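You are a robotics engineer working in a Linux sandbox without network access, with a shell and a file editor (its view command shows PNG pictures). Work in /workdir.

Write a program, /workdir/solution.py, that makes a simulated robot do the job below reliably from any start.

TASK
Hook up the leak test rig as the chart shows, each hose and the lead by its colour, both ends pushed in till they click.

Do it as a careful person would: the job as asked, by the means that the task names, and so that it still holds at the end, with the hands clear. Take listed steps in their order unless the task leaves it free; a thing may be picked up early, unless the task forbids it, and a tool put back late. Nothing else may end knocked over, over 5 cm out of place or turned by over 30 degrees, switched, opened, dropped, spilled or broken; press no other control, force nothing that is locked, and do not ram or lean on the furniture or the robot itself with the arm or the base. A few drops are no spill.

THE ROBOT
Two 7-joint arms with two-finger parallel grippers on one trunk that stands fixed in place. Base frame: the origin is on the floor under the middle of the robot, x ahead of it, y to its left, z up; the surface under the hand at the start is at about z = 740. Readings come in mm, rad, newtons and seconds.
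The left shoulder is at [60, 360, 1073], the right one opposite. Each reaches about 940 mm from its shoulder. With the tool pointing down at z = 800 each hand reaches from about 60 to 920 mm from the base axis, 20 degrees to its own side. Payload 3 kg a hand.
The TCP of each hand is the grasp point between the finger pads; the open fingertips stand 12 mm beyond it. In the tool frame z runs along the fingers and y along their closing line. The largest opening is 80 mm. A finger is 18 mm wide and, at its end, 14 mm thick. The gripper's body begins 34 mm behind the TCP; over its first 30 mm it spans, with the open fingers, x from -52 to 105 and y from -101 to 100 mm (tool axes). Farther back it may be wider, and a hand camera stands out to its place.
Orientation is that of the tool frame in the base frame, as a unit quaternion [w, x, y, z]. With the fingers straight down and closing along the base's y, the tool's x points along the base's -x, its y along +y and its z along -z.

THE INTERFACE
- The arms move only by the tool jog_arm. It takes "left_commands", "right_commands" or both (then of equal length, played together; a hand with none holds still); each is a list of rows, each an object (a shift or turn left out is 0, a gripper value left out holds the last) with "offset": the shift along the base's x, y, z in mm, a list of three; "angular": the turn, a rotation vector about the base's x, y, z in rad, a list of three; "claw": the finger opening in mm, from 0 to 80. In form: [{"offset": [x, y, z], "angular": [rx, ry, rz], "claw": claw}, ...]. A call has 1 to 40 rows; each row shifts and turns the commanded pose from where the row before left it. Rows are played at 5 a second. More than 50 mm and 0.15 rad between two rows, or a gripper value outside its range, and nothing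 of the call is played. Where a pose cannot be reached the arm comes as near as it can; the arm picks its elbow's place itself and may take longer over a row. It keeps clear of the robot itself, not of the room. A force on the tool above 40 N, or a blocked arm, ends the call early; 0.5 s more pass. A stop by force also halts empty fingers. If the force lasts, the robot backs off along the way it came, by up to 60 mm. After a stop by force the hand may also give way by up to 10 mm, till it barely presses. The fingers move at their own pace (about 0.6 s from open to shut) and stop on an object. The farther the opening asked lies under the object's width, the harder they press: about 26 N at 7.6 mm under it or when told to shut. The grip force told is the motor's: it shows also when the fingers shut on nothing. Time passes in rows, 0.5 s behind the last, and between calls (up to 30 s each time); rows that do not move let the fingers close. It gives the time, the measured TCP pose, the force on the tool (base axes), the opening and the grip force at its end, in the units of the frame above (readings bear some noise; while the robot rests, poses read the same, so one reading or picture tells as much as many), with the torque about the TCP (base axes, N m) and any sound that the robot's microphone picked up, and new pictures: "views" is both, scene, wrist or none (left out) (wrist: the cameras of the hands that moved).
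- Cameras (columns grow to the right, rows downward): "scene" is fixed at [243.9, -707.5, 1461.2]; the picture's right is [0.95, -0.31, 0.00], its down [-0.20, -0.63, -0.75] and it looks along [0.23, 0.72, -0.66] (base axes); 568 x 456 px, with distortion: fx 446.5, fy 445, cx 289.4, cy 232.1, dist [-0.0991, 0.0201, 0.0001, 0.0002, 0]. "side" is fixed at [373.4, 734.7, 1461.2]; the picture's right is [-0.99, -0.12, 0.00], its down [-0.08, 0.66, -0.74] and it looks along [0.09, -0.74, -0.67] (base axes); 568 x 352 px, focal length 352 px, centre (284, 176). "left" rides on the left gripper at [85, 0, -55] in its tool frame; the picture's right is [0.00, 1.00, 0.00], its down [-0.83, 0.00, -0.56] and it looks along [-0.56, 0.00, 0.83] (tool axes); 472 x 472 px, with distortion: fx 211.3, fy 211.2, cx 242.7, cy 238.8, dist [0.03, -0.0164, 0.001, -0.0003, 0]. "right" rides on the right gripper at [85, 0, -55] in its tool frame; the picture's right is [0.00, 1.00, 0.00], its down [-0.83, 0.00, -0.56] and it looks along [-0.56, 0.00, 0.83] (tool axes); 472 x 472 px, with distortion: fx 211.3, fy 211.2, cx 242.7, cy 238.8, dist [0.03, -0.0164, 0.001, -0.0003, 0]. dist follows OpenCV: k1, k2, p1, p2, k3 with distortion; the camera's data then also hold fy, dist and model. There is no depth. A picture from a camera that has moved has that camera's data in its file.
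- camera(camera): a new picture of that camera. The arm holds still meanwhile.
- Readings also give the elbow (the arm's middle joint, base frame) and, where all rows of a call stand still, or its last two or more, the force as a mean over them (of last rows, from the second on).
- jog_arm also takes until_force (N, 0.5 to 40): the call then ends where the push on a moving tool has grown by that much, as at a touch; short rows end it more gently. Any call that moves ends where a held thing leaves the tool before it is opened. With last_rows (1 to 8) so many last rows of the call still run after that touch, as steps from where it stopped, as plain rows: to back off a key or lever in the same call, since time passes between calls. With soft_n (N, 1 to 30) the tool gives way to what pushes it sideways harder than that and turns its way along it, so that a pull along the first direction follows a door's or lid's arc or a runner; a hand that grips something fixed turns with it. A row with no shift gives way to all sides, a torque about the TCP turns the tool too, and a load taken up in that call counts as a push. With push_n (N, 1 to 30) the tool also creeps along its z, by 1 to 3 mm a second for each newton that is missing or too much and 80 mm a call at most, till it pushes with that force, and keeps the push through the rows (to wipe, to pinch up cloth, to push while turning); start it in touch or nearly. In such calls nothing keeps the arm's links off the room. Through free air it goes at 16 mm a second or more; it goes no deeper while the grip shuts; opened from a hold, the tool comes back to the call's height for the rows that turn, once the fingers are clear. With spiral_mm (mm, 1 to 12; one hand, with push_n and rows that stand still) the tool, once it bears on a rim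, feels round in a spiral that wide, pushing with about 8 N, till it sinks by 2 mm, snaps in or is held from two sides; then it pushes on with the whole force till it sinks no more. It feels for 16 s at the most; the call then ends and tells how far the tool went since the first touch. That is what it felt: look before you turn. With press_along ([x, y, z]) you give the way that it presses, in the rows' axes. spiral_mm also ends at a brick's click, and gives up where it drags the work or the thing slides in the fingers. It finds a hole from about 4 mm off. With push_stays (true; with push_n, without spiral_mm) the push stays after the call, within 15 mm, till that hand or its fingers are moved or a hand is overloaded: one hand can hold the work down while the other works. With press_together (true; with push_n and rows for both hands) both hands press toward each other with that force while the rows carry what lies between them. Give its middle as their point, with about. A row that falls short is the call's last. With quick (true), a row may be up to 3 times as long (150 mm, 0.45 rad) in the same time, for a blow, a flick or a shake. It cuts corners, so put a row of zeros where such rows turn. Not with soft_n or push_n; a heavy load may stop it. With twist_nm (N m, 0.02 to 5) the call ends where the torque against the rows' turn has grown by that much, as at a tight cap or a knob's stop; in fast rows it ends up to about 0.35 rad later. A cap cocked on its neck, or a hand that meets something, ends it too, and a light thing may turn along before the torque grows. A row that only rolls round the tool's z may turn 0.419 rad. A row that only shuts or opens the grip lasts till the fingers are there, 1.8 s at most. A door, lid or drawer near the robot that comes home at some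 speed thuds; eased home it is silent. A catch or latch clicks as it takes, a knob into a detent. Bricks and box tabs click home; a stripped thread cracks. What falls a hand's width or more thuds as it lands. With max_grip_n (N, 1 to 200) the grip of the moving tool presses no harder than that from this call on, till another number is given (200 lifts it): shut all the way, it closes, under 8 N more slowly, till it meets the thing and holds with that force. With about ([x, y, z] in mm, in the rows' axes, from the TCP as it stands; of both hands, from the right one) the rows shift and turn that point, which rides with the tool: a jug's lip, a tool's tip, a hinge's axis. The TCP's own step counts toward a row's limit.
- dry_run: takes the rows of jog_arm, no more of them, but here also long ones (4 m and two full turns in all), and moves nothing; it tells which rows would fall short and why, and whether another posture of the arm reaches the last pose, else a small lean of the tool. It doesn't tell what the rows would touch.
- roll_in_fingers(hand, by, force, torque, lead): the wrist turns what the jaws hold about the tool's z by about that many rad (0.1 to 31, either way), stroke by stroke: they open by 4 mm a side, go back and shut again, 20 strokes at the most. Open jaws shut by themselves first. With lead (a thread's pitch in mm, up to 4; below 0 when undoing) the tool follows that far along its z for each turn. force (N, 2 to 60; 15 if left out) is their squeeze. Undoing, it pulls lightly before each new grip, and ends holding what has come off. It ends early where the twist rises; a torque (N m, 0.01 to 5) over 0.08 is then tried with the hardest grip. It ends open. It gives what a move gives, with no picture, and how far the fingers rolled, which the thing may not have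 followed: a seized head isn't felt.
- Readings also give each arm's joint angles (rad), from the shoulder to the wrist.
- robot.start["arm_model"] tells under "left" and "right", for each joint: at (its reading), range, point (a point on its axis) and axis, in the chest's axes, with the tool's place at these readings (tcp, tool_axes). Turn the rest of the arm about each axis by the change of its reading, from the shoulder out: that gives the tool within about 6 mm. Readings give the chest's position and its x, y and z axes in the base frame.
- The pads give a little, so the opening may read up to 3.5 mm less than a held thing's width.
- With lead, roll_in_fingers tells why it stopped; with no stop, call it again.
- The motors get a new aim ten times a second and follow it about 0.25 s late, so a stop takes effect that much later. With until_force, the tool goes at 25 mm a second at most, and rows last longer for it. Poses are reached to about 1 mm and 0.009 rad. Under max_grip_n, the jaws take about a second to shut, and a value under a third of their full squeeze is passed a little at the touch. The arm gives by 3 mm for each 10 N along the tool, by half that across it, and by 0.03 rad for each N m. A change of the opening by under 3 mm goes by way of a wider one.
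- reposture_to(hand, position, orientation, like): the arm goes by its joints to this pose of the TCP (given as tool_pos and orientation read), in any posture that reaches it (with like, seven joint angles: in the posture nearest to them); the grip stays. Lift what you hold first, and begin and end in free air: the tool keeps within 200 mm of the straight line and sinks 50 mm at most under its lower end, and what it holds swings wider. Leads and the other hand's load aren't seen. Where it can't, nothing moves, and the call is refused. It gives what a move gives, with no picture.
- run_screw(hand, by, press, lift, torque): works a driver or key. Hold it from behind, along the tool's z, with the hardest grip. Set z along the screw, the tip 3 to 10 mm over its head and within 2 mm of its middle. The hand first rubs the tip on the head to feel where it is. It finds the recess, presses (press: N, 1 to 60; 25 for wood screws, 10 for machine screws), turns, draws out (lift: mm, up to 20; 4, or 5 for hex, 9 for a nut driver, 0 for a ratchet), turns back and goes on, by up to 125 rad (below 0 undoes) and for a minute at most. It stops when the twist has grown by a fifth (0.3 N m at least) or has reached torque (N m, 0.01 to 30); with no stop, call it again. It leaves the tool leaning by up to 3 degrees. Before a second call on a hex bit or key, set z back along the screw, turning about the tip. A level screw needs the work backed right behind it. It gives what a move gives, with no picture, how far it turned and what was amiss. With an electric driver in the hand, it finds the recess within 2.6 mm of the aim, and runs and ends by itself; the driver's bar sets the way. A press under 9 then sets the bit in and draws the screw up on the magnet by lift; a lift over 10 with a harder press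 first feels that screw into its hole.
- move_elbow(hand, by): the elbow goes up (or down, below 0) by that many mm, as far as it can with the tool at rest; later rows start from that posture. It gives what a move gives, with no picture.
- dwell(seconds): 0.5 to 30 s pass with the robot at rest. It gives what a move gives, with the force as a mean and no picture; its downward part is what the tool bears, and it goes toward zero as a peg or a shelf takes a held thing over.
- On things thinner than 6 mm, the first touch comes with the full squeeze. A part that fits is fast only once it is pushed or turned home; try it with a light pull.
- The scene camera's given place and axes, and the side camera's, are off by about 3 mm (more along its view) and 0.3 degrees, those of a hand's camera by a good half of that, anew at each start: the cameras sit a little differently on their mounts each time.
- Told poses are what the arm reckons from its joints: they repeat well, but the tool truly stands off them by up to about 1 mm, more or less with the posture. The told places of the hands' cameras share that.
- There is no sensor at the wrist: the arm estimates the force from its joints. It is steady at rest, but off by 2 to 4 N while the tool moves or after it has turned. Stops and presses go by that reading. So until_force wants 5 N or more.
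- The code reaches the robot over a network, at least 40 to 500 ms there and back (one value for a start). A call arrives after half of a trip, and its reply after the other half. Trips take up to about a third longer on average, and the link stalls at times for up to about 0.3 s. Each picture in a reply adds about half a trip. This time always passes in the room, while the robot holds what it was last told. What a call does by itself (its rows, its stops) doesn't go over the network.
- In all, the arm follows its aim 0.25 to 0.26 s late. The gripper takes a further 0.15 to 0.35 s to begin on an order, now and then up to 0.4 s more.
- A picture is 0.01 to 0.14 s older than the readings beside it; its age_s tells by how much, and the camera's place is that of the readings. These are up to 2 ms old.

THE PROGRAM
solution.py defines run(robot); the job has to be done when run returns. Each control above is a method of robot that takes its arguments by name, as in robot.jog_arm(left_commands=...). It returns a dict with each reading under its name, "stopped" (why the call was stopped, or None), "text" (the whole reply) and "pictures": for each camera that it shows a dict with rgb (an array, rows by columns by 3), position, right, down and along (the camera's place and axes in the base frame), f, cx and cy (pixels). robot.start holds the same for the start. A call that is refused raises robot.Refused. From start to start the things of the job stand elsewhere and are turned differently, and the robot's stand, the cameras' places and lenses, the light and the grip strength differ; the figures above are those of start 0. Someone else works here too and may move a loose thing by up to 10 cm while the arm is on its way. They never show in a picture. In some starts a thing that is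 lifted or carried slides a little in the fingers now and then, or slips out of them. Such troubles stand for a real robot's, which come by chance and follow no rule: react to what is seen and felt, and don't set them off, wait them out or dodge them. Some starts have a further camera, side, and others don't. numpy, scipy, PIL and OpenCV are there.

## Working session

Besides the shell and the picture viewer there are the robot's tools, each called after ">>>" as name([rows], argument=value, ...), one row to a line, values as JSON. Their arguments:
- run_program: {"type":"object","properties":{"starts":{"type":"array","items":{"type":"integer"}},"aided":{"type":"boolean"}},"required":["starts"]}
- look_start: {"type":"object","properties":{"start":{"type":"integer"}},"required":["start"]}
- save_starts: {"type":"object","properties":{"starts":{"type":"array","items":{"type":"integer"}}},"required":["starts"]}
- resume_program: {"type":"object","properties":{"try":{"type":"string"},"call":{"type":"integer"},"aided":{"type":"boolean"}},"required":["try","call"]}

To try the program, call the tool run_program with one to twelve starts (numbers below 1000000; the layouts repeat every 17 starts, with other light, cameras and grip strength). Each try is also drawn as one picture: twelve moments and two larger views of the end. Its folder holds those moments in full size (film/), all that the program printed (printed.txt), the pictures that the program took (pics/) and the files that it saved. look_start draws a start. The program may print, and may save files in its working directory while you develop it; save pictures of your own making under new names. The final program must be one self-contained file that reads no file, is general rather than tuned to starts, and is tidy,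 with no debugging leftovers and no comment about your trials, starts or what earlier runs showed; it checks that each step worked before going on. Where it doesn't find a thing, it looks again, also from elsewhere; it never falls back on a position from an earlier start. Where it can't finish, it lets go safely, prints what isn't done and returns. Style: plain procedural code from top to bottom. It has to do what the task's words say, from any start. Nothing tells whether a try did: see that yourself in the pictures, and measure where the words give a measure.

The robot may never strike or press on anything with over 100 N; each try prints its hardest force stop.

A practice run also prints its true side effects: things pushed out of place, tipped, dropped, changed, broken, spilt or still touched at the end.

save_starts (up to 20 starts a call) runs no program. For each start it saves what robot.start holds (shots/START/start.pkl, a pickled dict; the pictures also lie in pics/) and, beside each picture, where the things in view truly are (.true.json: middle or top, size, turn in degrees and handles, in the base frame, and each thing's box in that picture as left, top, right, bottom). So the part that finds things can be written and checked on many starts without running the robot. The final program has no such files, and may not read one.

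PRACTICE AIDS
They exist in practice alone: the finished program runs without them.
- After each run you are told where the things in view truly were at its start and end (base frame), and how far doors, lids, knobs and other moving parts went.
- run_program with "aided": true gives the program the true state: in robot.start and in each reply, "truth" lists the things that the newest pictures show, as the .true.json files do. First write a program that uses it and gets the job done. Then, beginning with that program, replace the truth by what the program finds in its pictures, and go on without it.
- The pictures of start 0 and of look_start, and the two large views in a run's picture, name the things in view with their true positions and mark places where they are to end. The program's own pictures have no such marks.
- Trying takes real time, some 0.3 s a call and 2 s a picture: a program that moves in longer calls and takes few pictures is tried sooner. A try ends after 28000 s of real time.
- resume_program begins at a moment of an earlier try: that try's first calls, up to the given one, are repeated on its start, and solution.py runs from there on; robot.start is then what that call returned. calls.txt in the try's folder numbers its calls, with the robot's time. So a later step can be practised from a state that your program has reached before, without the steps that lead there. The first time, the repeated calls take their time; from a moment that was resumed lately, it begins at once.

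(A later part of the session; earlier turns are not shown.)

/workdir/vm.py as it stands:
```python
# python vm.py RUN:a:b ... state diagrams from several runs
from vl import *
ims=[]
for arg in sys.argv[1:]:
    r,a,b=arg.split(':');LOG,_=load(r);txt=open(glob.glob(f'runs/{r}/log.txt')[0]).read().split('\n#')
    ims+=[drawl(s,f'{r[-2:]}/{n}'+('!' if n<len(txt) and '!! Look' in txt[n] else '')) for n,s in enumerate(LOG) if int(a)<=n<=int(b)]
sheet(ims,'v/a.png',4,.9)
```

>>> run_program(starts=[63,64,65,66,67,68,70,71,73,74,76,78])

```text
start 63: the program ran to its end; ended at 1153 s after 458 calls; force stops 5, the hardest at 40 N; side effects: none; picture: runs/018_start63/film.png
truly, at the start (base frame, mm): yellow hose middle [302.0, 146.0, 744.0]; yellow coupling middle [325.0, 390.0, 747.0], turned -80.0 degrees; yellow coupling middle [281.0, -98.0, 747.0], turned -113.0 degrees; red hose middle [297.0, -82.0, 744.0]; red coupling middle [325.0, 162.0, 747.0], turned -91.0 degrees; red coupling middle [276.0, -326.0, 747.0], turned -107.0 degrees; blue hose middle [350.0, -9.0, 744.0]; blue coupling middle [338.0, 235.0, 747.0], turned -133.0 degrees; blue coupling middle [376.0, -253.0, 747.0], turned -49.0 degrees; green hose middle [457.0, -268.0, 744.0]; green coupling middle [471.0, -23.0, 747.0], turned -75.0 degrees; green coupling middle [437.0, -512.0, 747.0], turned -84.0 degrees; black lead middle [472.0, 58.0, 743.0]; black plug middle [454.0, 300.0, 747.0], turned -101.0 degrees; black plug middle [490.0, -184.0, 747.0], turned -78.0 degrees; bungs bin middle [863.0, -530.0, 1103.0], turned -90.0 degrees
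truly, at the end (base frame, mm): yellow hose middle [389.0, 113.0, 764.0]; yellow coupling middle [499.0, 250.0, 790.0], turned 143.0 degrees; yellow coupling middle [499.0, -22.0, 790.0], turned -19.0 degrees; red hose middle [398.0, -224.0, 765.0]; red coupling middle [499.0, -70.0, 790.0], turned 121.0 degrees; red coupling middle [499.0, -377.0, 790.0], turned 97.0 degrees; blue hose middle [372.0, 81.0, 766.0]; blue coupling middle [499.0, 135.0, 790.0], turned 108.0 degrees; blue coupling middle [499.0, 26.0, 790.0], turned 49.0 degrees; green hose middle [379.0, -219.0, 765.0]; green coupling middle [499.0, -118.0, 790.0], turned 142.0 degrees; green coupling middle [499.0, -325.0, 790.0], turned -126.0 degrees; black lead middle [373.0, -210.0, 765.0]; black plug middle [496.0, -166.0, 790.0], turned 173.0 degrees; black plug middle [497.0, -273.0, 790.0], turned -70.0 degrees
Looking again: the left hand did not get where it should (stopped in row 15 (left hand): the force on the tool passed its limit at 40 N (the readings are from after the stop); the commanded pose is now the measured one)
steps 21 origin [509.4, -63.5, 740.0] [249.7, 135.0, 26.1, -21.8, -68.8, -116.9, -166.1, -273.1, -324.7, -376.7]
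All ten ends have clicked home as the chart shows.

start 64: the program crashed; ended at 82 s after 38 calls; force stops 1, the hardest at 40 N; side effects: none; picture: runs/018_start64/film.png
truly, at the start (base frame, mm): yellow hose middle [317.0, 60.0, 744.0]; yellow coupling middle [314.0, 305.0, 747.0], turned -66.0 degrees; yellow coupling middle [321.0, -185.0, 747.0], turned -134.0 degrees; red hose middle [378.0, -63.0, 744.0]; red coupling middle [374.0, 183.0, 747.0], turned -70.0 degrees; red coupling middle [381.0, -307.0, 747.0], turned -108.0 degrees; blue hose middle [471.0, 232.0, 745.0]; blue coupling middle [420.0, 471.0, 747.0], turned -171.0 degrees; blue coupling middle [514.0, -7.0, 747.0], turned -55.0 degrees; green hose middle [450.0, -96.0, 744.0]; green coupling middle [438.0, 149.0, 747.0], turned -79.0 degrees; green coupling middle [464.0, -340.0, 747.0], turned -76.0 degrees; black lead middle [485.0, 177.0, 743.0]; black plug middle [490.0, 408.0, 747.0], turned -19.0 degrees; black plug middle [466.0, -60.0, 747.0], turned -33.0 degrees; bungs bin middle [913.0, -430.0, 1103.0], turned -90.0 degrees
truly, at the end (base frame, mm): yellow hose middle [367.0, 347.0, 744.0]; yellow coupling middle [342.0, 586.0, 747.0], turned -15.0 degrees; yellow coupling middle [340.0, 104.0, 747.0], turned -127.0 degrees; red hose middle [378.0, -63.0, 744.0]; red coupling middle [374.0, 183.0, 747.0], turned -70.0 degrees; red coupling middle [381.0, -307.0, 747.0], turned -108.0 degrees; blue hose middle [471.0, 232.0, 745.0]; blue coupling middle [420.0, 471.0, 747.0], turned -171.0 degrees; blue coupling middle [514.0, -7.0, 747.0], turned -55.0 degrees; green hose middle [450.0, -96.0, 744.0]; green coupling middle [438.0, 149.0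, 747.0], turned -79.0 degrees; green coupling middle [464.0, -340.0, 747.0], turned -76.0 degrees; black lead middle [485.0, 177.0, 743.0]; black plug middle [490.0, 408.0, 747.0], turned -19.0 degrees; black plug middle [466.0, -60.0, 747.0], turned -33.0 degrees; hook-up chart middle [797.0, 133.0, 920.0], turned -91.0 degrees
eption, another exception occurred:

Traceback (most recent call last):
  File "solution.py", line 1411, in run
    hook_up(job)
    ~~~~~~~^^^^^
  File "solution.py", line 1466, in hook_up
    try: _hook_up(job)
         ~~~~~~~~^^^^^
  File "solution.py", line 1396, in hook_up
    let_go(job, either)
    ~~~~~~^^^^^^^^^^^^^
  File "solution.py", line 1370, in let_go
    move(job, hand, back + (0, 0, 12, 0, 0), *([at_height(back, HIGH)] if way is None else way), step=25)
    ~~~~^^^^^^^^^^^^^^^^^^^^^^^^^^^^^^^^^^^^^^^^^^^^^^^^^^^^^^^^^^^^^^^^^^^^^^^^^^^^^^^^^^^^^^^^^^^^^^^^^
  File "solution.py", line 379, in move
    stopped = jog(job, hand, rows[begin:begin + 40], **options)
  File "solution.py", line 1433, in g
    r=f(*a,**k);after(r,*a,**k);return r
  File "solution.py", line 366, in jog
    job.reading = job.robot.jog_arm(**{hand + "_commands": rows}, **options)
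                  ~~~~~~~~~~~~~~~~~^^^^^^^^^^^^^^^^^^^^^^^^^^^^^^^^^^^^^^^^^
Refused: row 1 steps farther than a row can; nothing moved

During handling of the above exception, another exception occurred:

Traceback (most recent call last):
  File "solution.py", line 1415, in run
    let_go(job, hand)
    ~~~~~~^^^^^^^^^^^
  File "solution.py", line 1370, in let_go
    move(job, hand, back + (0, 0, 12, 0, 0), *([at_height(back, HIGH)] if way is None else way), step=25)
    ~~~~^^^^^^^^^^^^^^^^^^^^^^^^^^^^^^^^^^^^^^^^^^^^^^^^^^^^^^^^^^^^^^^^^^^^^^^^^^^^^^^^^^^^^^^^^^^^^^^^^
  File "solution.py", line 379, in move
    stopped = jog(job, hand, rows[begin:begin + 40], **options)
  File "solution.py", line 1433, in g
    r=f(*a,**k);after(r,*a,**k);return r
  File "solution.py", line 366, in jog
    job.reading = job.robot.jog_arm(**{hand + "_commands": rows}, **options)
                  ~~~~~~~~~~~~~~~~~^^^^^^^^^^^^^^^^^^^^^^^^^^^^^^^^^^^^^^^^^
Refused: row 1 steps farther than a row can; nothing moved

start 65: the program ran to its end; ended at 1094 s after 504 calls; force stops 0; side effects: none; picture: runs/018_start65/film.png
truly, at the start (base frame, mm): yellow hose middle [332.0, 136.0, 744.0]; yellow coupling middle [325.0, 381.0, 747.0], turned -64.0 degrees; yellow coupling middle [339.0, -109.0, 747.0], turned -137.0 degrees; red hose middle [362.0, -151.0, 744.0]; red coupling middle [350.0, 94.0, 747.0], turned -69.0 degrees; red coupling middle [373.0, -396.0, 747.0], turned -101.0 degrees; blue hose middle [425.0, 19.0, 744.0]; blue coupling middle [453.0, 262.0, 747.0], turned -149.0 degrees; blue coupling middle [396.0, -225.0, 747.0], turned -50.0 degrees; green hose middle [483.0, -196.0, 744.0]; green coupling middle [445.0, 46.0, 747.0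], turned -70.0 degrees; green coupling middle [522.0, -438.0, 747.0], turned -64.0 degrees; black lead middle [523.0, -42.0, 743.0]; black plug middle [496.0, 199.0, 747.0], turned -100.0 degrees; black plug middle [550.0, -283.0, 747.0], turned -79.0 degrees; hook-up chart middle [820.0, -97.0, 920.0], turned -73.0 degrees
truly, at the end (base frame, mm): yellow hose middle [439.0, 113.0, 764.0]; yellow coupling middle [549.0, 250.0, 790.0], turned 155.0 degrees; yellow coupling middle [549.0, -22.0, 790.0], turned 18.0 degrees; red hose middle [445.0, -224.0, 772.0]; red coupling middle [549.0, -70.0, 790.0], turned 149.0 degrees; red coupling middle [549.0, -377.0, 790.0], turned 84.0 degrees; blue hose middle [423.0, 82.0, 766.0]; blue coupling middle [549.0, 135.0, 790.0], turned -123.0 degrees; blue coupling middle [549.0, 26.0, 790.0], turned -58.0 degrees; green hose middle [428.0, -220.0, 767.0]; green coupling middle [549.0, -118.0, 790.0], turned 141.0 degrees; green coupling middle [549.0, -325.0, 790.0], turned 144.0 degrees; black lead middle [429.0, -206.0, 763.0]; black plug middle [546.0, -166.0, 790.0], turned -162.0 degrees; black plug middle [547.0, -273.0, 790.0], turned -23.0 degrees
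Looking again: the black hose is not where it was seen
Looking again: the black hose is not where it was seen
Looking again: it found no way there; nothing moved
steps 25 origin [559.6, -63.4, 740.0] [250.0, 135.5, 26.5, -22.0, -69.8, -117.5, -165.7, -272.6, -324.7, -376.7]
All ten ends have clicked home as the chart shows.

start 66: the program ran to its end; ended at 1110 s after 549 calls; force stops 0; side effects: none; picture: runs/018_start66/film.png
truly, at the start (base frame, mm): yellow hose middle [479.0, -98.0, 744.0]; yellow coupling middle [467.0, 147.0, 747.0], turned -64.0 degrees; yellow coupling middle [491.0, -342.0, 747.0], turned -132.0 degrees; red hose middle [459.0, -218.0, 744.0]; red coupling middle [454.0, 27.0, 747.0], turned -69.0 degrees; red coupling middle [463.0, -463.0, 747.0], turned -107.0 degrees; blue hose middle [574.0, 9.0, 745.0]; blue coupling middle [511.0, 245.0, 747.0], turned -124.0 degrees; blue coupling middle [631.0, -230.0, 748.0], turned 102.0 degrees; green hose middle [607.0, -234.0, 745.0]; green coupling middle [511.0, -13.0, 747.0], turned 25.0 degrees; green coupling middle [656.0, -473.0, 747.0], turned -90.0 degrees; black lead middle [607.0, -68.0, 743.0]; black plug middle [632.0, 173.0, 747.0], turned -136.0 degrees; black plug middle [581.0, -309.0, 747.0], turned -89.0 degrees
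truly, at the end (base frame, mm): yellow hose middle [539.0, 113.0, 764.0]; yellow coupling middle [649.0, 250.0, 790.0], turned 101.0 degrees; yellow coupling middle [649.0, -22.0, 790.0], turned 41.0 degrees; red hose middle [545.0, -226.0, 767.0]; red coupling middle [649.0, -70.0, 790.0], turned 65.0 degrees; red coupling middle [649.0, -377.0, 790.0], turned 109.0 degrees; blue hose middle [523.0, 82.0, 766.0]; blue coupling middle [649.0, 135.0, 790.0], turned 110.0 degrees; blue coupling middle [649.0, 26.0, 790.0], turned -98.0 degrees; green hose middle [538.0, -234.0, 766.0]; green coupling middle [649.0, -118.0, 790.0], turned 101.0 degrees; green coupling middle [649.0, -325.0, 790.0], turned 16.0 degrees; black lead middle [523.0, -216.0, 765.0]; black plug middle [646.0, -166.0, 790.0], turned 160.0 degrees; black plug middle [646.0, -273.0, 790.0], turned 59.0 degrees
Looking again: the left hand did not get where it should (stopped in row 3 (left hand): the force on the tool changed by as much as was asked; the commanded pose now lies on the row's line, as far along as the tool got)
steps 26 origin [659.8, -63.0, 740.0] [250.8, 134.9, 26.3, -22.1, -70.2, -118.2, -166.4, -273.5, -325.3, -376.9]
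All ten ends have clicked home as the chart shows.

start 67: the program ran to its end; ended at 898 s after 413 calls; force stops 2, the hardest at 40 N; side effects: none; picture: runs/018_start67/film.png
truly, at the start (base frame, mm): yellow hose middle [332.0, 52.0, 744.0]; yellow coupling middle [341.0, 297.0, 747.0], turned -69.0 degrees; yellow coupling middle [324.0, -193.0, 747.0], turned -136.0 degrees; red hose middle [384.0, 43.0, 744.0]; red coupling middle [389.0, 288.0, 747.0], turned -75.0 degrees; red coupling middle [379.0, -202.0, 747.0], turned -95.0 degrees; blue hose middle [422.0, 222.0, 744.0]; blue coupling middle [447.0, 466.0, 747.0], turned -141.0 degrees; blue coupling middle [411.0, -22.0, 747.0], turned -49.0 degrees; green hose middle [516.0, -37.0, 745.0]; green coupling middle [549.0, 205.0, 748.0], turned 83.0 degrees; green coupling middle [504.0, -282.0, 747.0], turned -26.0 degrees; black lead middle [516.0, 103.0, 743.0]; black plug middle [499.0, 343.0, 747.0], turned -173.0 degrees; black plug middle [522.0, -136.0, 747.0], turned -117.0 degrees
truly, at the end (base frame, mm): yellow hose middle [439.0, 214.0, 764.0]; yellow coupling middle [549.0, 350.0, 790.0], turned 62.0 degrees; yellow coupling middle [549.0, 78.0, 790.0], turned -54.0 degrees; red hose middle [445.0, -124.0, 774.0]; red coupling middle [549.0, 30.0, 790.0], turned 138.0 degrees; red coupling middle [549.0, -277.0, 790.0], turned 94.0 degrees; blue hose middle [422.0, 183.0, 766.0]; blue coupling middle [549.0, 235.0, 790.0], turned 91.0 degrees; blue coupling middle [548.0, 126.0, 790.0], turned 33.0 degrees; green hose middle [429.0, -121.0, 765.0]; green coupling middle [549.0, -18.0, 790.0], turned 116.0 degrees; green coupling middle [549.0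, -225.0, 790.0], turned 72.0 degrees; black lead middle [425.0, -135.0, 763.0]; black plug middle [546.0, -66.0, 790.0], turned 163.0 degrees; black plug middle [546.0, -173.0, 790.0], turned 109.0 degrees
steps 19 origin [560.1, 36.8, 740.0] [350.3, 235.8, 126.8, 79.0, 30.8, -17.5, -65.1, -172.4, -224.8, -276.8]
All ten ends have clicked home as the chart shows.

start 68: the program ran to its end; ended at 1330 s after 602 calls; force stops 1, the hardest at 40 N; side effects: none; picture: runs/018_start68/film.png
truly, at the start (base frame, mm): yellow hose middle [372.0, 108.0, 744.0]; yellow coupling middle [359.0, 353.0, 747.0], turned -64.0 degrees; yellow coupling middle [385.0, -137.0, 747.0], turned -131.0 degrees; red hose middle [486.0, -111.0, 745.0]; red coupling middle [419.0, 123.0, 747.0], turned -144.0 degrees; red coupling middle [550.0, -345.0, 747.0], turned -19.0 degrees; blue hose middle [496.0, 27.0, 745.0]; blue coupling middle [491.0, 270.0, 747.0], turned -59.0 degrees; blue coupling middle [449.0, -211.0, 748.0], turned 71.0 degrees; green hose middle [512.0, -113.0, 744.0]; green coupling middle [548.0, 128.0, 747.0], turned -70.0 degrees; green coupling middle [458.0, -351.0, 747.0], turned -66.0 degrees; black lead middle [572.0, 42.0, 743.0]; black plug middle [575.0, 284.0, 747.0], turned -83.0 degrees; black plug middle [560.0, -200.0, 747.0], turned -80.0 degrees; hook-up chart middle [857.0, -52.0, 920.0], turned -96.0 degrees
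truly, at the end (base frame, mm): yellow hose middle [489.0, 163.0, 764.0]; yellow coupling middle [599.0, 300.0, 790.0], turned 51.0 degrees; yellow coupling middle [599.0, 28.0, 790.0], turned -14.0 degrees; red hose middle [496.0, -174.0, 769.0]; red coupling middle [599.0, -20.0, 790.0], turned 116.0 degrees; red coupling middle [599.0, -327.0, 790.0], turned 69.0 degrees; blue hose middle [473.0, 133.0, 765.0]; blue coupling middle [599.0, 185.0, 790.0], turned 135.0 degrees; blue coupling middle [599.0, 76.0, 790.0], turned 8.0 degrees; green hose middle [479.0, -170.0, 765.0]; green coupling middle [599.0, -68.0, 790.0], turned -123.0 degrees; green coupling middle [599.0, -275.0, 790.0], turned -159.0 degrees; black lead middle [473.0, -161.0, 766.0]; black plug middle [596.0, -116.0, 790.0], turned 128.0 degrees; black plug middle [596.0, -223.0, 790.0], turned 84.0 degrees
Looking again: the left hand did not get where it should (stopped in row 7 (left hand): the force on the tool changed by as much as was asked; the commanded pose now lies on the row's line, as far along as the tool got)
steps 23 origin [610.3, -13.3, 740.0] [300.0, 185.0, 76.3, 28.1, -19.7, -67.8, -115.5, -222.5, -275.1, -326.7]
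All ten ends have clicked home as the chart shows.

start 70: the program ran to its end; ended at 1762 s after 850 calls; force stops 1, the hardest at 40 N; side effects: none; picture: runs/018_start70/film.png
truly, at the start (base frame, mm): yellow hose middle [417.0, -106.0, 744.0]; yellow coupling middle [403.0, 138.0, 747.0], turned -63.0 degrees; yellow coupling middle [432.0, -351.0, 747.0], turned -131.0 degrees; red hose middle [558.0, -326.0, 745.0]; red coupling middle [624.0, -90.0, 747.0], turned -103.0 degrees; red coupling middle [503.0, -564.0, 747.0], turned -88.0 degrees; blue hose middle [575.0, -26.0, 745.0]; blue coupling middle [623.0, 214.0, 747.0], turned -159.0 degrees; blue coupling middle [523.0, -266.0, 747.0], turned 14.0 degrees; green hose middle [482.0, -106.0, 744.0]; green coupling middle [449.0, 137.0, 747.0], turned -70.0 degrees; green coupling middle [515.0, -348.0, 747.0], turned -61.0 degrees; black lead middle [561.0, -69.0, 743.0]; black plug middle [545.0, 172.0, 747.0], turned -102.0 degrees; black plug middle [598.0, -308.0, 747.0], turned -71.0 degrees
truly, at the end (base frame, mm): yellow hose middle [539.0, 63.0, 764.0]; yellow coupling middle [649.0, 200.0, 790.0], turned 55.0 degrees; yellow coupling middle [649.0, -72.0, 790.0], turned 39.0 degrees; red hose middle [552.0, -264.0, 775.0]; red coupling middle [649.0, -120.0, 790.0], turned 51.0 degrees; red coupling middle [649.0, -427.0, 790.0], turned 179.0 degrees; blue hose middle [523.0, 32.0, 765.0]; blue coupling middle [649.0, 85.0, 790.0], turned 94.0 degrees; blue coupling middle [649.0, -24.0, 790.0], turned 19.0 degrees; green hose middle [529.0, -269.0, 766.0]; green coupling middle [649.0, -168.0, 790.0], turned -138.0 degrees; green coupling middle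 [649.0, -375.0, 790.0], turned 13.0 degrees; black lead middle [523.0, -272.0, 762.0]; black plug middle [646.0, -216.0, 790.0], turned -146.0 degrees; black plug middle [646.0, -323.0, 790.0], turned 23.0 degrees
steps 41 origin [660.4, -114.2, 740.0] [199.5, 84.5, -24.4, -72.6, -120.2, -168.2, -216.5, -323.6, -375.7, -428.0]
All ten ends have clicked home as the chart shows.

start 71: the program ran to its end; ended at 1370 s after 573 calls; force stops 2, the hardest at 40 N; side effects: none; picture: runs/018_start71/film.png
truly, at the start (base frame, mm): yellow hose middle [291.0, 92.0, 744.0]; yellow coupling middle [324.0, 335.0, 747.0], turned -25.0 degrees; yellow coupling middle [258.0, -150.0, 747.0], turned -153.0 degrees; red hose middle [293.0, -47.0, 745.0]; red coupling middle [258.0, 194.0, 747.0], turned 65.0 degrees; red coupling middle [299.0, -292.0, 747.0], turned -98.0 degrees; blue hose middle [435.0, 126.0, 745.0]; blue coupling middle [393.0, 367.0, 747.0], turned -116.0 degrees; blue coupling middle [491.0, -113.0, 748.0], turned 105.0 degrees; green hose middle [332.0, -129.0, 744.0]; green coupling middle [321.0, 116.0, 747.0], turned -74.0 degrees; green coupling middle [342.0, -373.0, 747.0], turned -65.0 degrees; black lead middle [462.0, -58.0, 743.0]; black plug middle [487.0, 182.0, 747.0], turned -93.0 degrees; black plug middle [433.0, -298.0, 747.0], turned -102.0 degrees; hook-up chart middle [724.0, -60.0, 920.0], turned -90.0 degrees
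truly, at the end (base frame, mm): yellow hose middle [389.0, 114.0, 764.0]; yellow coupling middle [499.0, 250.0, 790.0], turned 87.0 degrees; yellow coupling middle [499.0, -22.0, 790.0], turned -44.0 degrees; red hose middle [396.0, -224.0, 770.0]; red coupling middle [499.0, -70.0, 790.0], turned -126.0 degrees; red coupling middle [499.0, -377.0, 790.0], turned 98.0 degrees; blue hose middle [372.0, 77.0, 769.0]; blue coupling middle [499.0, 135.0, 790.0], turned -17.0 degrees; blue coupling middle [499.0, 26.0, 790.0], turned 158.0 degrees; green hose middle [378.0, -220.0, 767.0]; green coupling middle [499.0, -118.0, 790.0], turned 142.0 degrees; green coupling middle [499.0, -325.0, 790.0], turned 20.0 degrees; black lead middle [374.0, -216.0, 761.0]; black plug middle [497.0, -166.0, 790.0], turned 173.0 degrees; black plug middle [497.0, -273.0, 790.0], turned 32.0 degrees
steps 27 origin [510.2, -63.2, 740.0] [250.7, 135.3, 26.6, -21.7, -69.9, -118.0, -166.0, -272.6, -325.0, -377.0]
All ten ends have clicked home as the chart shows.

start 73: the program ran to its end; ended at 1431 s after 660 calls; force stops 1, the hardest at 40 N; side effects: none; picture: runs/018_start73/film.png
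truly, at the start (base frame, mm): yellow hose middle [419.0, 103.0, 744.0]; yellow coupling middle [405.0, 347.0, 747.0], turned -50.0 degrees; yellow coupling middle [435.0, -142.0, 748.0], turned 95.0 degrees; red hose middle [543.0, -288.0, 744.0]; red coupling middle [540.0, -43.0, 747.0], turned -67.0 degrees; red coupling middle [518.0, -531.0, 747.0], turned -140.0 degrees; blue hose middle [431.0, -73.0, 744.0]; blue coupling middle [478.0, 168.0, 747.0], turned -142.0 degrees; blue coupling middle [383.0, -313.0, 747.0], turned -100.0 degrees; green hose middle [581.0, -209.0, 744.0]; green coupling middle [577.0, 35.0, 747.0], turned -71.0 degrees; green coupling middle [594.0, -454.0, 747.0], turned -83.0 degrees; black lead middle [512.0, -74.0, 743.0]; black plug middle [566.0, 160.0, 747.0], turned -113.0 degrees; black plug middle [409.0, -291.0, 747.0], turned -126.0 degrees; hook-up chart middle [865.0, -159.0, 920.0], turned -101.0 degrees
truly, at the end (base frame, mm): yellow hose middle [489.0, 113.0, 764.0]; yellow coupling middle [599.0, 250.0, 790.0], turned 140.0 degrees; yellow coupling middle [599.0, -22.0, 790.0], turned -17.0 degrees; red hose middle [498.0, -225.0, 764.0]; red coupling middle [599.0, -70.0, 790.0], turned 134.0 degrees; red coupling middle [599.0, -377.0, 790.0], turned 84.0 degrees; blue hose middle [473.0, 81.0, 766.0]; blue coupling middle [599.0, 135.0, 790.0], turned 104.0 degrees; blue coupling middle [599.0, 26.0, 790.0], turned 74.0 degrees; green hose middle [479.0, -219.0, 765.0]; green coupling middle [599.0, -118.0, 790.0], turned 94.0 degrees; green coupling middle [599.0, -325.0, 790.0], turned 57.0 degrees; black lead middle [472.0, -214.0, 765.0]; black plug middle [596.0, -166.0, 790.0], turned 142.0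 degrees; black plug middle [597.0, -273.0, 790.0], turned 30.0 degrees
Looking again: the right hand did not get where it should (stopped in row 3 (right hand): the force on the tool passed its limit at 40 N (the readings are from after the stop); the commanded pose is now the measured one)
steps 33 origin [610.3, -63.8, 740.0] [249.8, 134.8, 25.9, -22.1, -70.3, -118.2, -166.4, -272.9, -325.2, -377.3]
All ten ends have clicked home as the chart shows.

start 74: the program ran to its end; ended at 1879 s after 836 calls; force stops 3, the hardest at 40 N; side effects: none; picture: runs/018_start74/film.png
truly, at the start (base frame, mm): yellow hose middle [278.0, 104.0, 744.0]; yellow coupling middle [294.0, 348.0, 747.0], turned -71.0 degrees; yellow coupling middle [261.0, -141.0, 747.0], turned -138.0 degrees; red hose middle [330.0, -29.0, 744.0]; red coupling middle [308.0, 215.0, 747.0], turned -65.0 degrees; red coupling middle [351.0, -273.0, 747.0], turned -103.0 degrees; blue hose middle [418.0, 165.0, 744.0]; blue coupling middle [381.0, 407.0, 747.0], turned -133.0 degrees; blue coupling middle [456.0, -77.0, 747.0], turned -34.0 degrees; green hose middle [416.0, -33.0, 744.0]; green coupling middle [384.0, 210.0, 747.0], turned -71.0 degrees; green coupling middle [448.0, -276.0, 747.0], turned -66.0 degrees; black lead middle [464.0, 40.0, 743.0]; black plug middle [442.0, 281.0, 747.0], turned -101.0 degrees; black plug middle [486.0, -202.0, 747.0], turned -80.0 degrees; seals bin middle [863.0, 490.0, 1103.0], turned -90.0 degrees
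truly, at the end (base frame, mm): yellow hose middle [386.0, 216.0, 773.0]; yellow coupling middle [497.0, 350.0, 789.0], turned 90.0 degrees; yellow coupling middle [499.0, 78.0, 790.0], turned 92.0 degrees; red hose middle [394.0, -127.0, 771.0]; red coupling middle [499.0, 30.0, 790.0], turned 111.0 degrees; red coupling middle [499.0, -277.0, 790.0], turned -135.0 degrees; blue hose middle [385.0, 216.0, 766.0]; blue coupling middle [499.0, 235.0, 790.0], turned -178.0 degrees; blue coupling middle [499.0, 126.0, 790.0], turned 16.0 degrees; green hose middle [379.0, -116.0, 769.0]; green coupling middle [499.0, -18.0, 790.0], turned 114.0 degrees; green coupling middle [499.0, -225.0, 790.0], turned 59.0 degrees; black lead middle [376.0, -132.0, 763.0]; black plug middle [496.0, -66.0, 790.0], turned 143.0 degrees; black plug middle [496.0, -173.0, 789.0], turned 0.0 degrees
Looking again: the yellow hose is not where it was seen
Looking again: the fingers do not get down far enough
Looking again: the fingers do not get down far enough
steps 31 origin [510.4, 36.3, 740.0] [349.5, 234.6, 125.8, 77.5, 29.5, -18.3, -66.3, -173.2, -225.1, -277.0]
All ten ends have clicked home as the chart shows.

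start 76: the program ran to its end; ended at 2113 s after 1145 calls; force stops 0; side effects: none; picture: runs/018_start76/film.png
truly, at the start (base frame, mm): yellow hose middle [493.0, 133.0, 744.0]; yellow coupling middle [514.0, 377.0, 747.0], turned -72.0 degrees; yellow coupling middle [471.0, -111.0, 747.0], turned -140.0 degrees; red hose middle [544.0, -92.0, 744.0]; red coupling middle [530.0, 152.0, 747.0], turned -67.0 degrees; red coupling middle [558.0, -337.0, 747.0], turned -105.0 degrees; blue hose middle [697.0, 204.0, 744.0]; blue coupling middle [703.0, 449.0, 747.0], turned -143.0 degrees; blue coupling middle [691.0, -41.0, 747.0], turned -45.0 degrees; green hose middle [589.0, -183.0, 744.0]; green coupling middle [577.0, 62.0, 747.0], turned -76.0 degrees; green coupling middle [602.0, -428.0, 747.0], turned -70.0 degrees; black lead middle [632.0, -4.0, 743.0]; black plug middle [642.0, 238.0, 747.0], turned -109.0 degrees; black plug middle [622.0, -246.0, 747.0], turned -88.0 degrees
truly, at the end (base frame, mm): yellow hose middle [589.0, 163.0, 766.0]; yellow coupling middle [699.0, 300.0, 790.0], turned 82.0 degrees; yellow coupling middle [699.0, 28.0, 790.0], turned -23.0 degrees; red hose middle [595.0, -173.0, 772.0]; red coupling middle [699.0, -20.0, 790.0], turned 107.0 degrees; red coupling middle [699.0, -327.0, 790.0], turned -57.0 degrees; blue hose middle [490.0, 139.0, 730.0]; blue coupling middle [384.0, 184.0, 556.0], turned 138.0 degrees; blue coupling middle [699.0, 76.0, 790.0], turned -3.0 degrees; green hose middle [579.0, -171.0, 763.0]; green coupling middle [699.0, -68.0, 790.0], turned 92.0 degrees; green coupling middle [699.0, -275.0, 790.0], turned 82.0 degrees; black lead middle [572.0,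 -168.0, 767.0]; black plug middle [696.0, -116.0, 790.0], turned -111.0 degrees; black plug middle [696.0, -223.0, 790.0], turned 82.0 degrees
Looking again: the yellow hose is not where it was seen
Looking again: the yellow hose is not where it was seen
Looking again: the yellow hose is not where it was seen
Looking again: the left hand did not get where it should (stopped in row 2 (left hand): the force on the tool changed by as much as was asked; the commanded pose now lies on the row's line, as far along as the tool got)
Looking again: the blue hose is not where it was seen
Looking again: the blue hose is not where it was seen
Looking again: the blue hose is not where it was seen
Looking again: the blue hose is not where it was seen
Looking again: the blue hose is not where it was seen
Looking again: the blue hose is not where it was seen
Looking again: the blue hose is not where it was seen
Looking again: the blue hose is not where it was seen
Looking again: the blue hose is not where it was seen
Looking again: the blue hose is not where it was seen
Looking again: the blue hose is not where it was seen
Looking again: the blue hose is not where it was seen
Looking again: the blue hose is not where it was seen
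Looking again: the blue hose is not where it was seen
Looking again: the blue hose is not where it was seen
Looking again: the blue hose is not where it was seen
Looking again: the blue hose is not where it was seen
Looking again: the blue hose is not where it was seen
Looking again: the blue hose is not where it was seen
Looking again: the blue hose is not where it was seen
Looking again: limit
Looking again: limit
Looking again: limit
Looking again: limit
steps 52 origin [710.1, -12.4, 740.0] [300.8, 186.2, 77.1, 28.8, -19.1, -66.8, -115.3, -221.8, -273.7, -325.6]
Not plugged in: the blue hose's outer end

start 78: the program ran to its end; ended at 769 s after 354 calls; force stops 1, the hardest at 40 N; side effects: none; picture: runs/018_start78/film.png
truly, at the start (base frame, mm): yellow hose middle [291.0, -96.0, 744.0]; yellow coupling middle [295.0, 149.0, 747.0], turned -80.0 degrees; yellow coupling middle [289.0, -341.0, 747.0], turned -114.0 degrees; red hose middle [327.0, -206.0, 744.0]; red coupling middle [314.0, 39.0, 747.0], turned -86.0 degrees; red coupling middle [348.0, -450.0, 747.0], turned -92.0 degrees; blue hose middle [356.0, -34.0, 744.0]; blue coupling middle [363.0, 211.0, 747.0], turned -137.0 degrees; blue coupling middle [349.0, -279.0, 747.0], turned -55.0 degrees; green hose middle [465.0, -184.0, 744.0]; green coupling middle [485.0, 60.0, 747.0], turned -107.0 degrees; green coupling middle [456.0, -428.0, 747.0], turned -82.0 degrees; black lead middle [440.0, -72.0, 743.0]; black plug middle [472.0, 168.0, 747.0], turned -94.0 degrees; black plug middle [375.0, -305.0, 747.0], turned -99.0 degrees; hook-up chart middle [722.0, -74.0, 920.0], turned -85.0 degrees
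truly, at the end (base frame, mm): yellow hose middle [389.0, 63.0, 764.0]; yellow coupling middle [499.0, 200.0, 790.0], turned 102.0 degrees; yellow coupling middle [499.0, -72.0, 790.0], turned 44.0 degrees; red hose middle [395.0, -274.0, 772.0]; red coupling middle [499.0, -120.0, 790.0], turned -84.0 degrees; red coupling middle [499.0, -427.0, 790.0], turned 59.0 degrees; blue hose middle [373.0, 30.0, 766.0]; blue coupling middle [499.0, 85.0, 790.0], turned 136.0 degrees; blue coupling middle [499.0, -24.0, 790.0], turned -22.0 degrees; green hose middle [379.0, -272.0, 764.0]; green coupling middle [499.0, -168.0, 790.0], turned -85.0 degrees; green coupling middle [499.0, -375.0, 790.0], turned 107.0 degrees; black lead middle [372.0, -270.0, 767.0]; black plug middle [497.0, -216.0, 790.0], turned 153.0 degrees; black plug middle [497.0, -323.0, 790.0], turned 74.0 degrees
steps 16 origin [510.5, -113.9, 740.0] [200.0, 85.0, -24.1, -72.5, -120.7, -168.8, -216.8, -323.3, -376.1, -427.8]
All ten ends have clicked home as the chart shows.
```

```bash
cd /workdir
cp -r src src_v3; cat v/r1.txt; tail -n +2 runs/018_start64/log.txt | cut -c1-250 | tail -12; tail -8 runs/018_start64/calls.txt | cut -c1-300;  for s in 63 67 68 70 71 73 74 78; do echo == $s; grep -E 'limit at' -B1 runs/018_start$s/log.txt | grep -v '^!!' | cut -c1-130; grep -c . runs/018_start$s/calls.txt; done
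```

```text
100: plugged 10 steps 20 cpu 131 edge 44 o=[509, -13] 
101: plugged 10 steps 24 cpu 137 edge 29 o=[609, -13] 
102: plugged 10 steps 21 cpu 69 edge 20 o=[659, 87] 
103: plugged 10 steps 23 cpu 107 edge 28 o=[609, -113] 
104: plugged 10 steps 23 cpu 107 edge 15 o=[709, 37] 
105: plugged 10 steps 30 cpu 220 edge -275 o=[559, -63] 
107: plugged 10 steps 21 cpu 75 edge 22 o=[659, -113] 
106: plugged 10 steps 33 cpu 262 edge 17 o=[509, 87] 
108: plugged 10 steps 31 cpu 137 edge 20 o=[709, -113] 
109: plugged 10 steps 25 cpu 198 edge 37 o=[559, 37] 
110: plugged 10 steps 22 cpu 122 edge 38 o=[509, 87] 
112: plugged 10 steps 24 cpu 89 edge 19 o=[609, -63] 
#0 t=34 yellow grip48 left [-246, 265, 12, 91, 0] -> [-218, 541, 44, 116, 0] cpu=21 merit=-0.14
  fit yellow 10 [0.7, -3.2, 0.0, 0.9] 1.22
  aim [0.7, -3.2, 0.0, 0.9, 0.0]
  touch 0.6 [-0.5, -1.0, -0.1]
  gap 14.2
!! Looking again: the left arm did not take its posture (stopped (left hand): the force on the tool passed its limit at 40 N (the readings are from after the stop); the commanded pose is now the measured one)
!! steps 1 origin [560.5, 36.0, 740.0] [348.6, 234.9, 126.2, 78.3, 30.1, -17.9, -65.8, -172.7, -224.9, -276.5]
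!! Stopped: row 1 steps farther than a row can; nothing moved
29 66.6 s jog_arm
30 67.4 s jog_arm
31 68.6 s jog_arm
32 72.4 s jog_arm
33 75.2 s jog_arm
34 76.2 s jog_arm
35 79.2 s jog_arm
36 81.7 s reposture_to
== 63
  gap 0.0
  jog {'until_force': 20} at [-105.0, -132.0, 14.9, 180.0, -29.1] F [-0.2, -0.6, 1.4] None stopped in row 15 (left hand): the forc
458
== 67
413
== 68
602
== 70
850
== 71
573
== 73
  gap 0.0
  jog {'until_force': 20} at [-202.4, -402.9, 27.7, 172.3, 0.2] F [0.6, -2.2, 0.4] None stopped in row 3 (right hand): the force o
660
== 74
836
== 78
354
```

```bash
cd /workdir && python vm.py 018_start76:2:37; head -c 1500 runs/018_start67/calls.txt; grep -n -i -E 'limit|40 N' runs/018_start67/calls.txt | cut -c1-300 | head
```

```text
1 1.4 s jog_arm
2 1.5 s camera
3 3.0 s jog_arm
4 3.1 s camera
5 6.3 s reposture_to
6 8.2 s reposture_to
7 8.4 s camera
8 11.3 s reposture_to
9 11.4 s camera
10 13.3 s reposture_to
11 16.0 s reposture_to
12 16.1 s camera
13 19.7 s reposture_to
14 19.8 s camera
15 23.6 s reposture_to
16 26.7 s jog_arm
17 26.8 s camera
18 29.8 s reposture_to
19 29.9 s camera
20 32.0 s reposture_to
21 32.1 s camera
22 32.4 s camera
23 53.8 s reposture_to
24 53.9 s dry_run
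25 57.5 s jog_arm
26 57.7 s camera
27 59.1 s jog_arm
28 60.5 s jog_arm
29 63.9 s jog_arm
30 64.7 s jog_arm
31 66.0 s jog_arm
32 69.8 s jog_arm
33 72.6 s jog_arm
34 73.8 s jog_arm
35 76.8 s jog_arm
36 81.6 s reposture_to
37 83.2 s jog_arm
38 83.4 s camera
39 86.0 s reposture_to
40 86.1 s camera
41 86.4 s camera
42 105.8 s reposture_to
43 105.9 s dry_run
44 108.3 s jog_arm
45 108.4 s camera
46 110.7 s jog_arm
47 112.9 s jog_arm
48 116.3 s jog_arm
49 117.2 s jog_arm
50 118.4 s jog_arm
51 122.0 s jog_arm
52 124.8 s jog_arm
53 126.0 s jog_arm
54 128.3 s jog_arm
55 133.9 s reposture_to
56 135.2 s jog_arm
57 135.3 s camera
58 137.5 s reposture_to
59 137.6 s camera
60 137.9 s camera
61 157.7 s reposture_to
62 157.9 s dry_run
63 158.9 s jog_arm
64 159.1 s camera
65 160.6 s jog_arm
66 161.4 s jog_arm
67 170.1 s jog_arm
68 176.2 s jog_arm
69 177.0 s jog_arm
70 178.2 s jog_arm
71 180.9 s jog_arm
72 183.7 s jog_arm
73 184.7 s jog_arm
74 186.7 s jog_arm
75 190.8 s reposture_to
76 192.2 s jog_arm
77 192.3 s camera
78 194.6 s reposture_to
79 19
```

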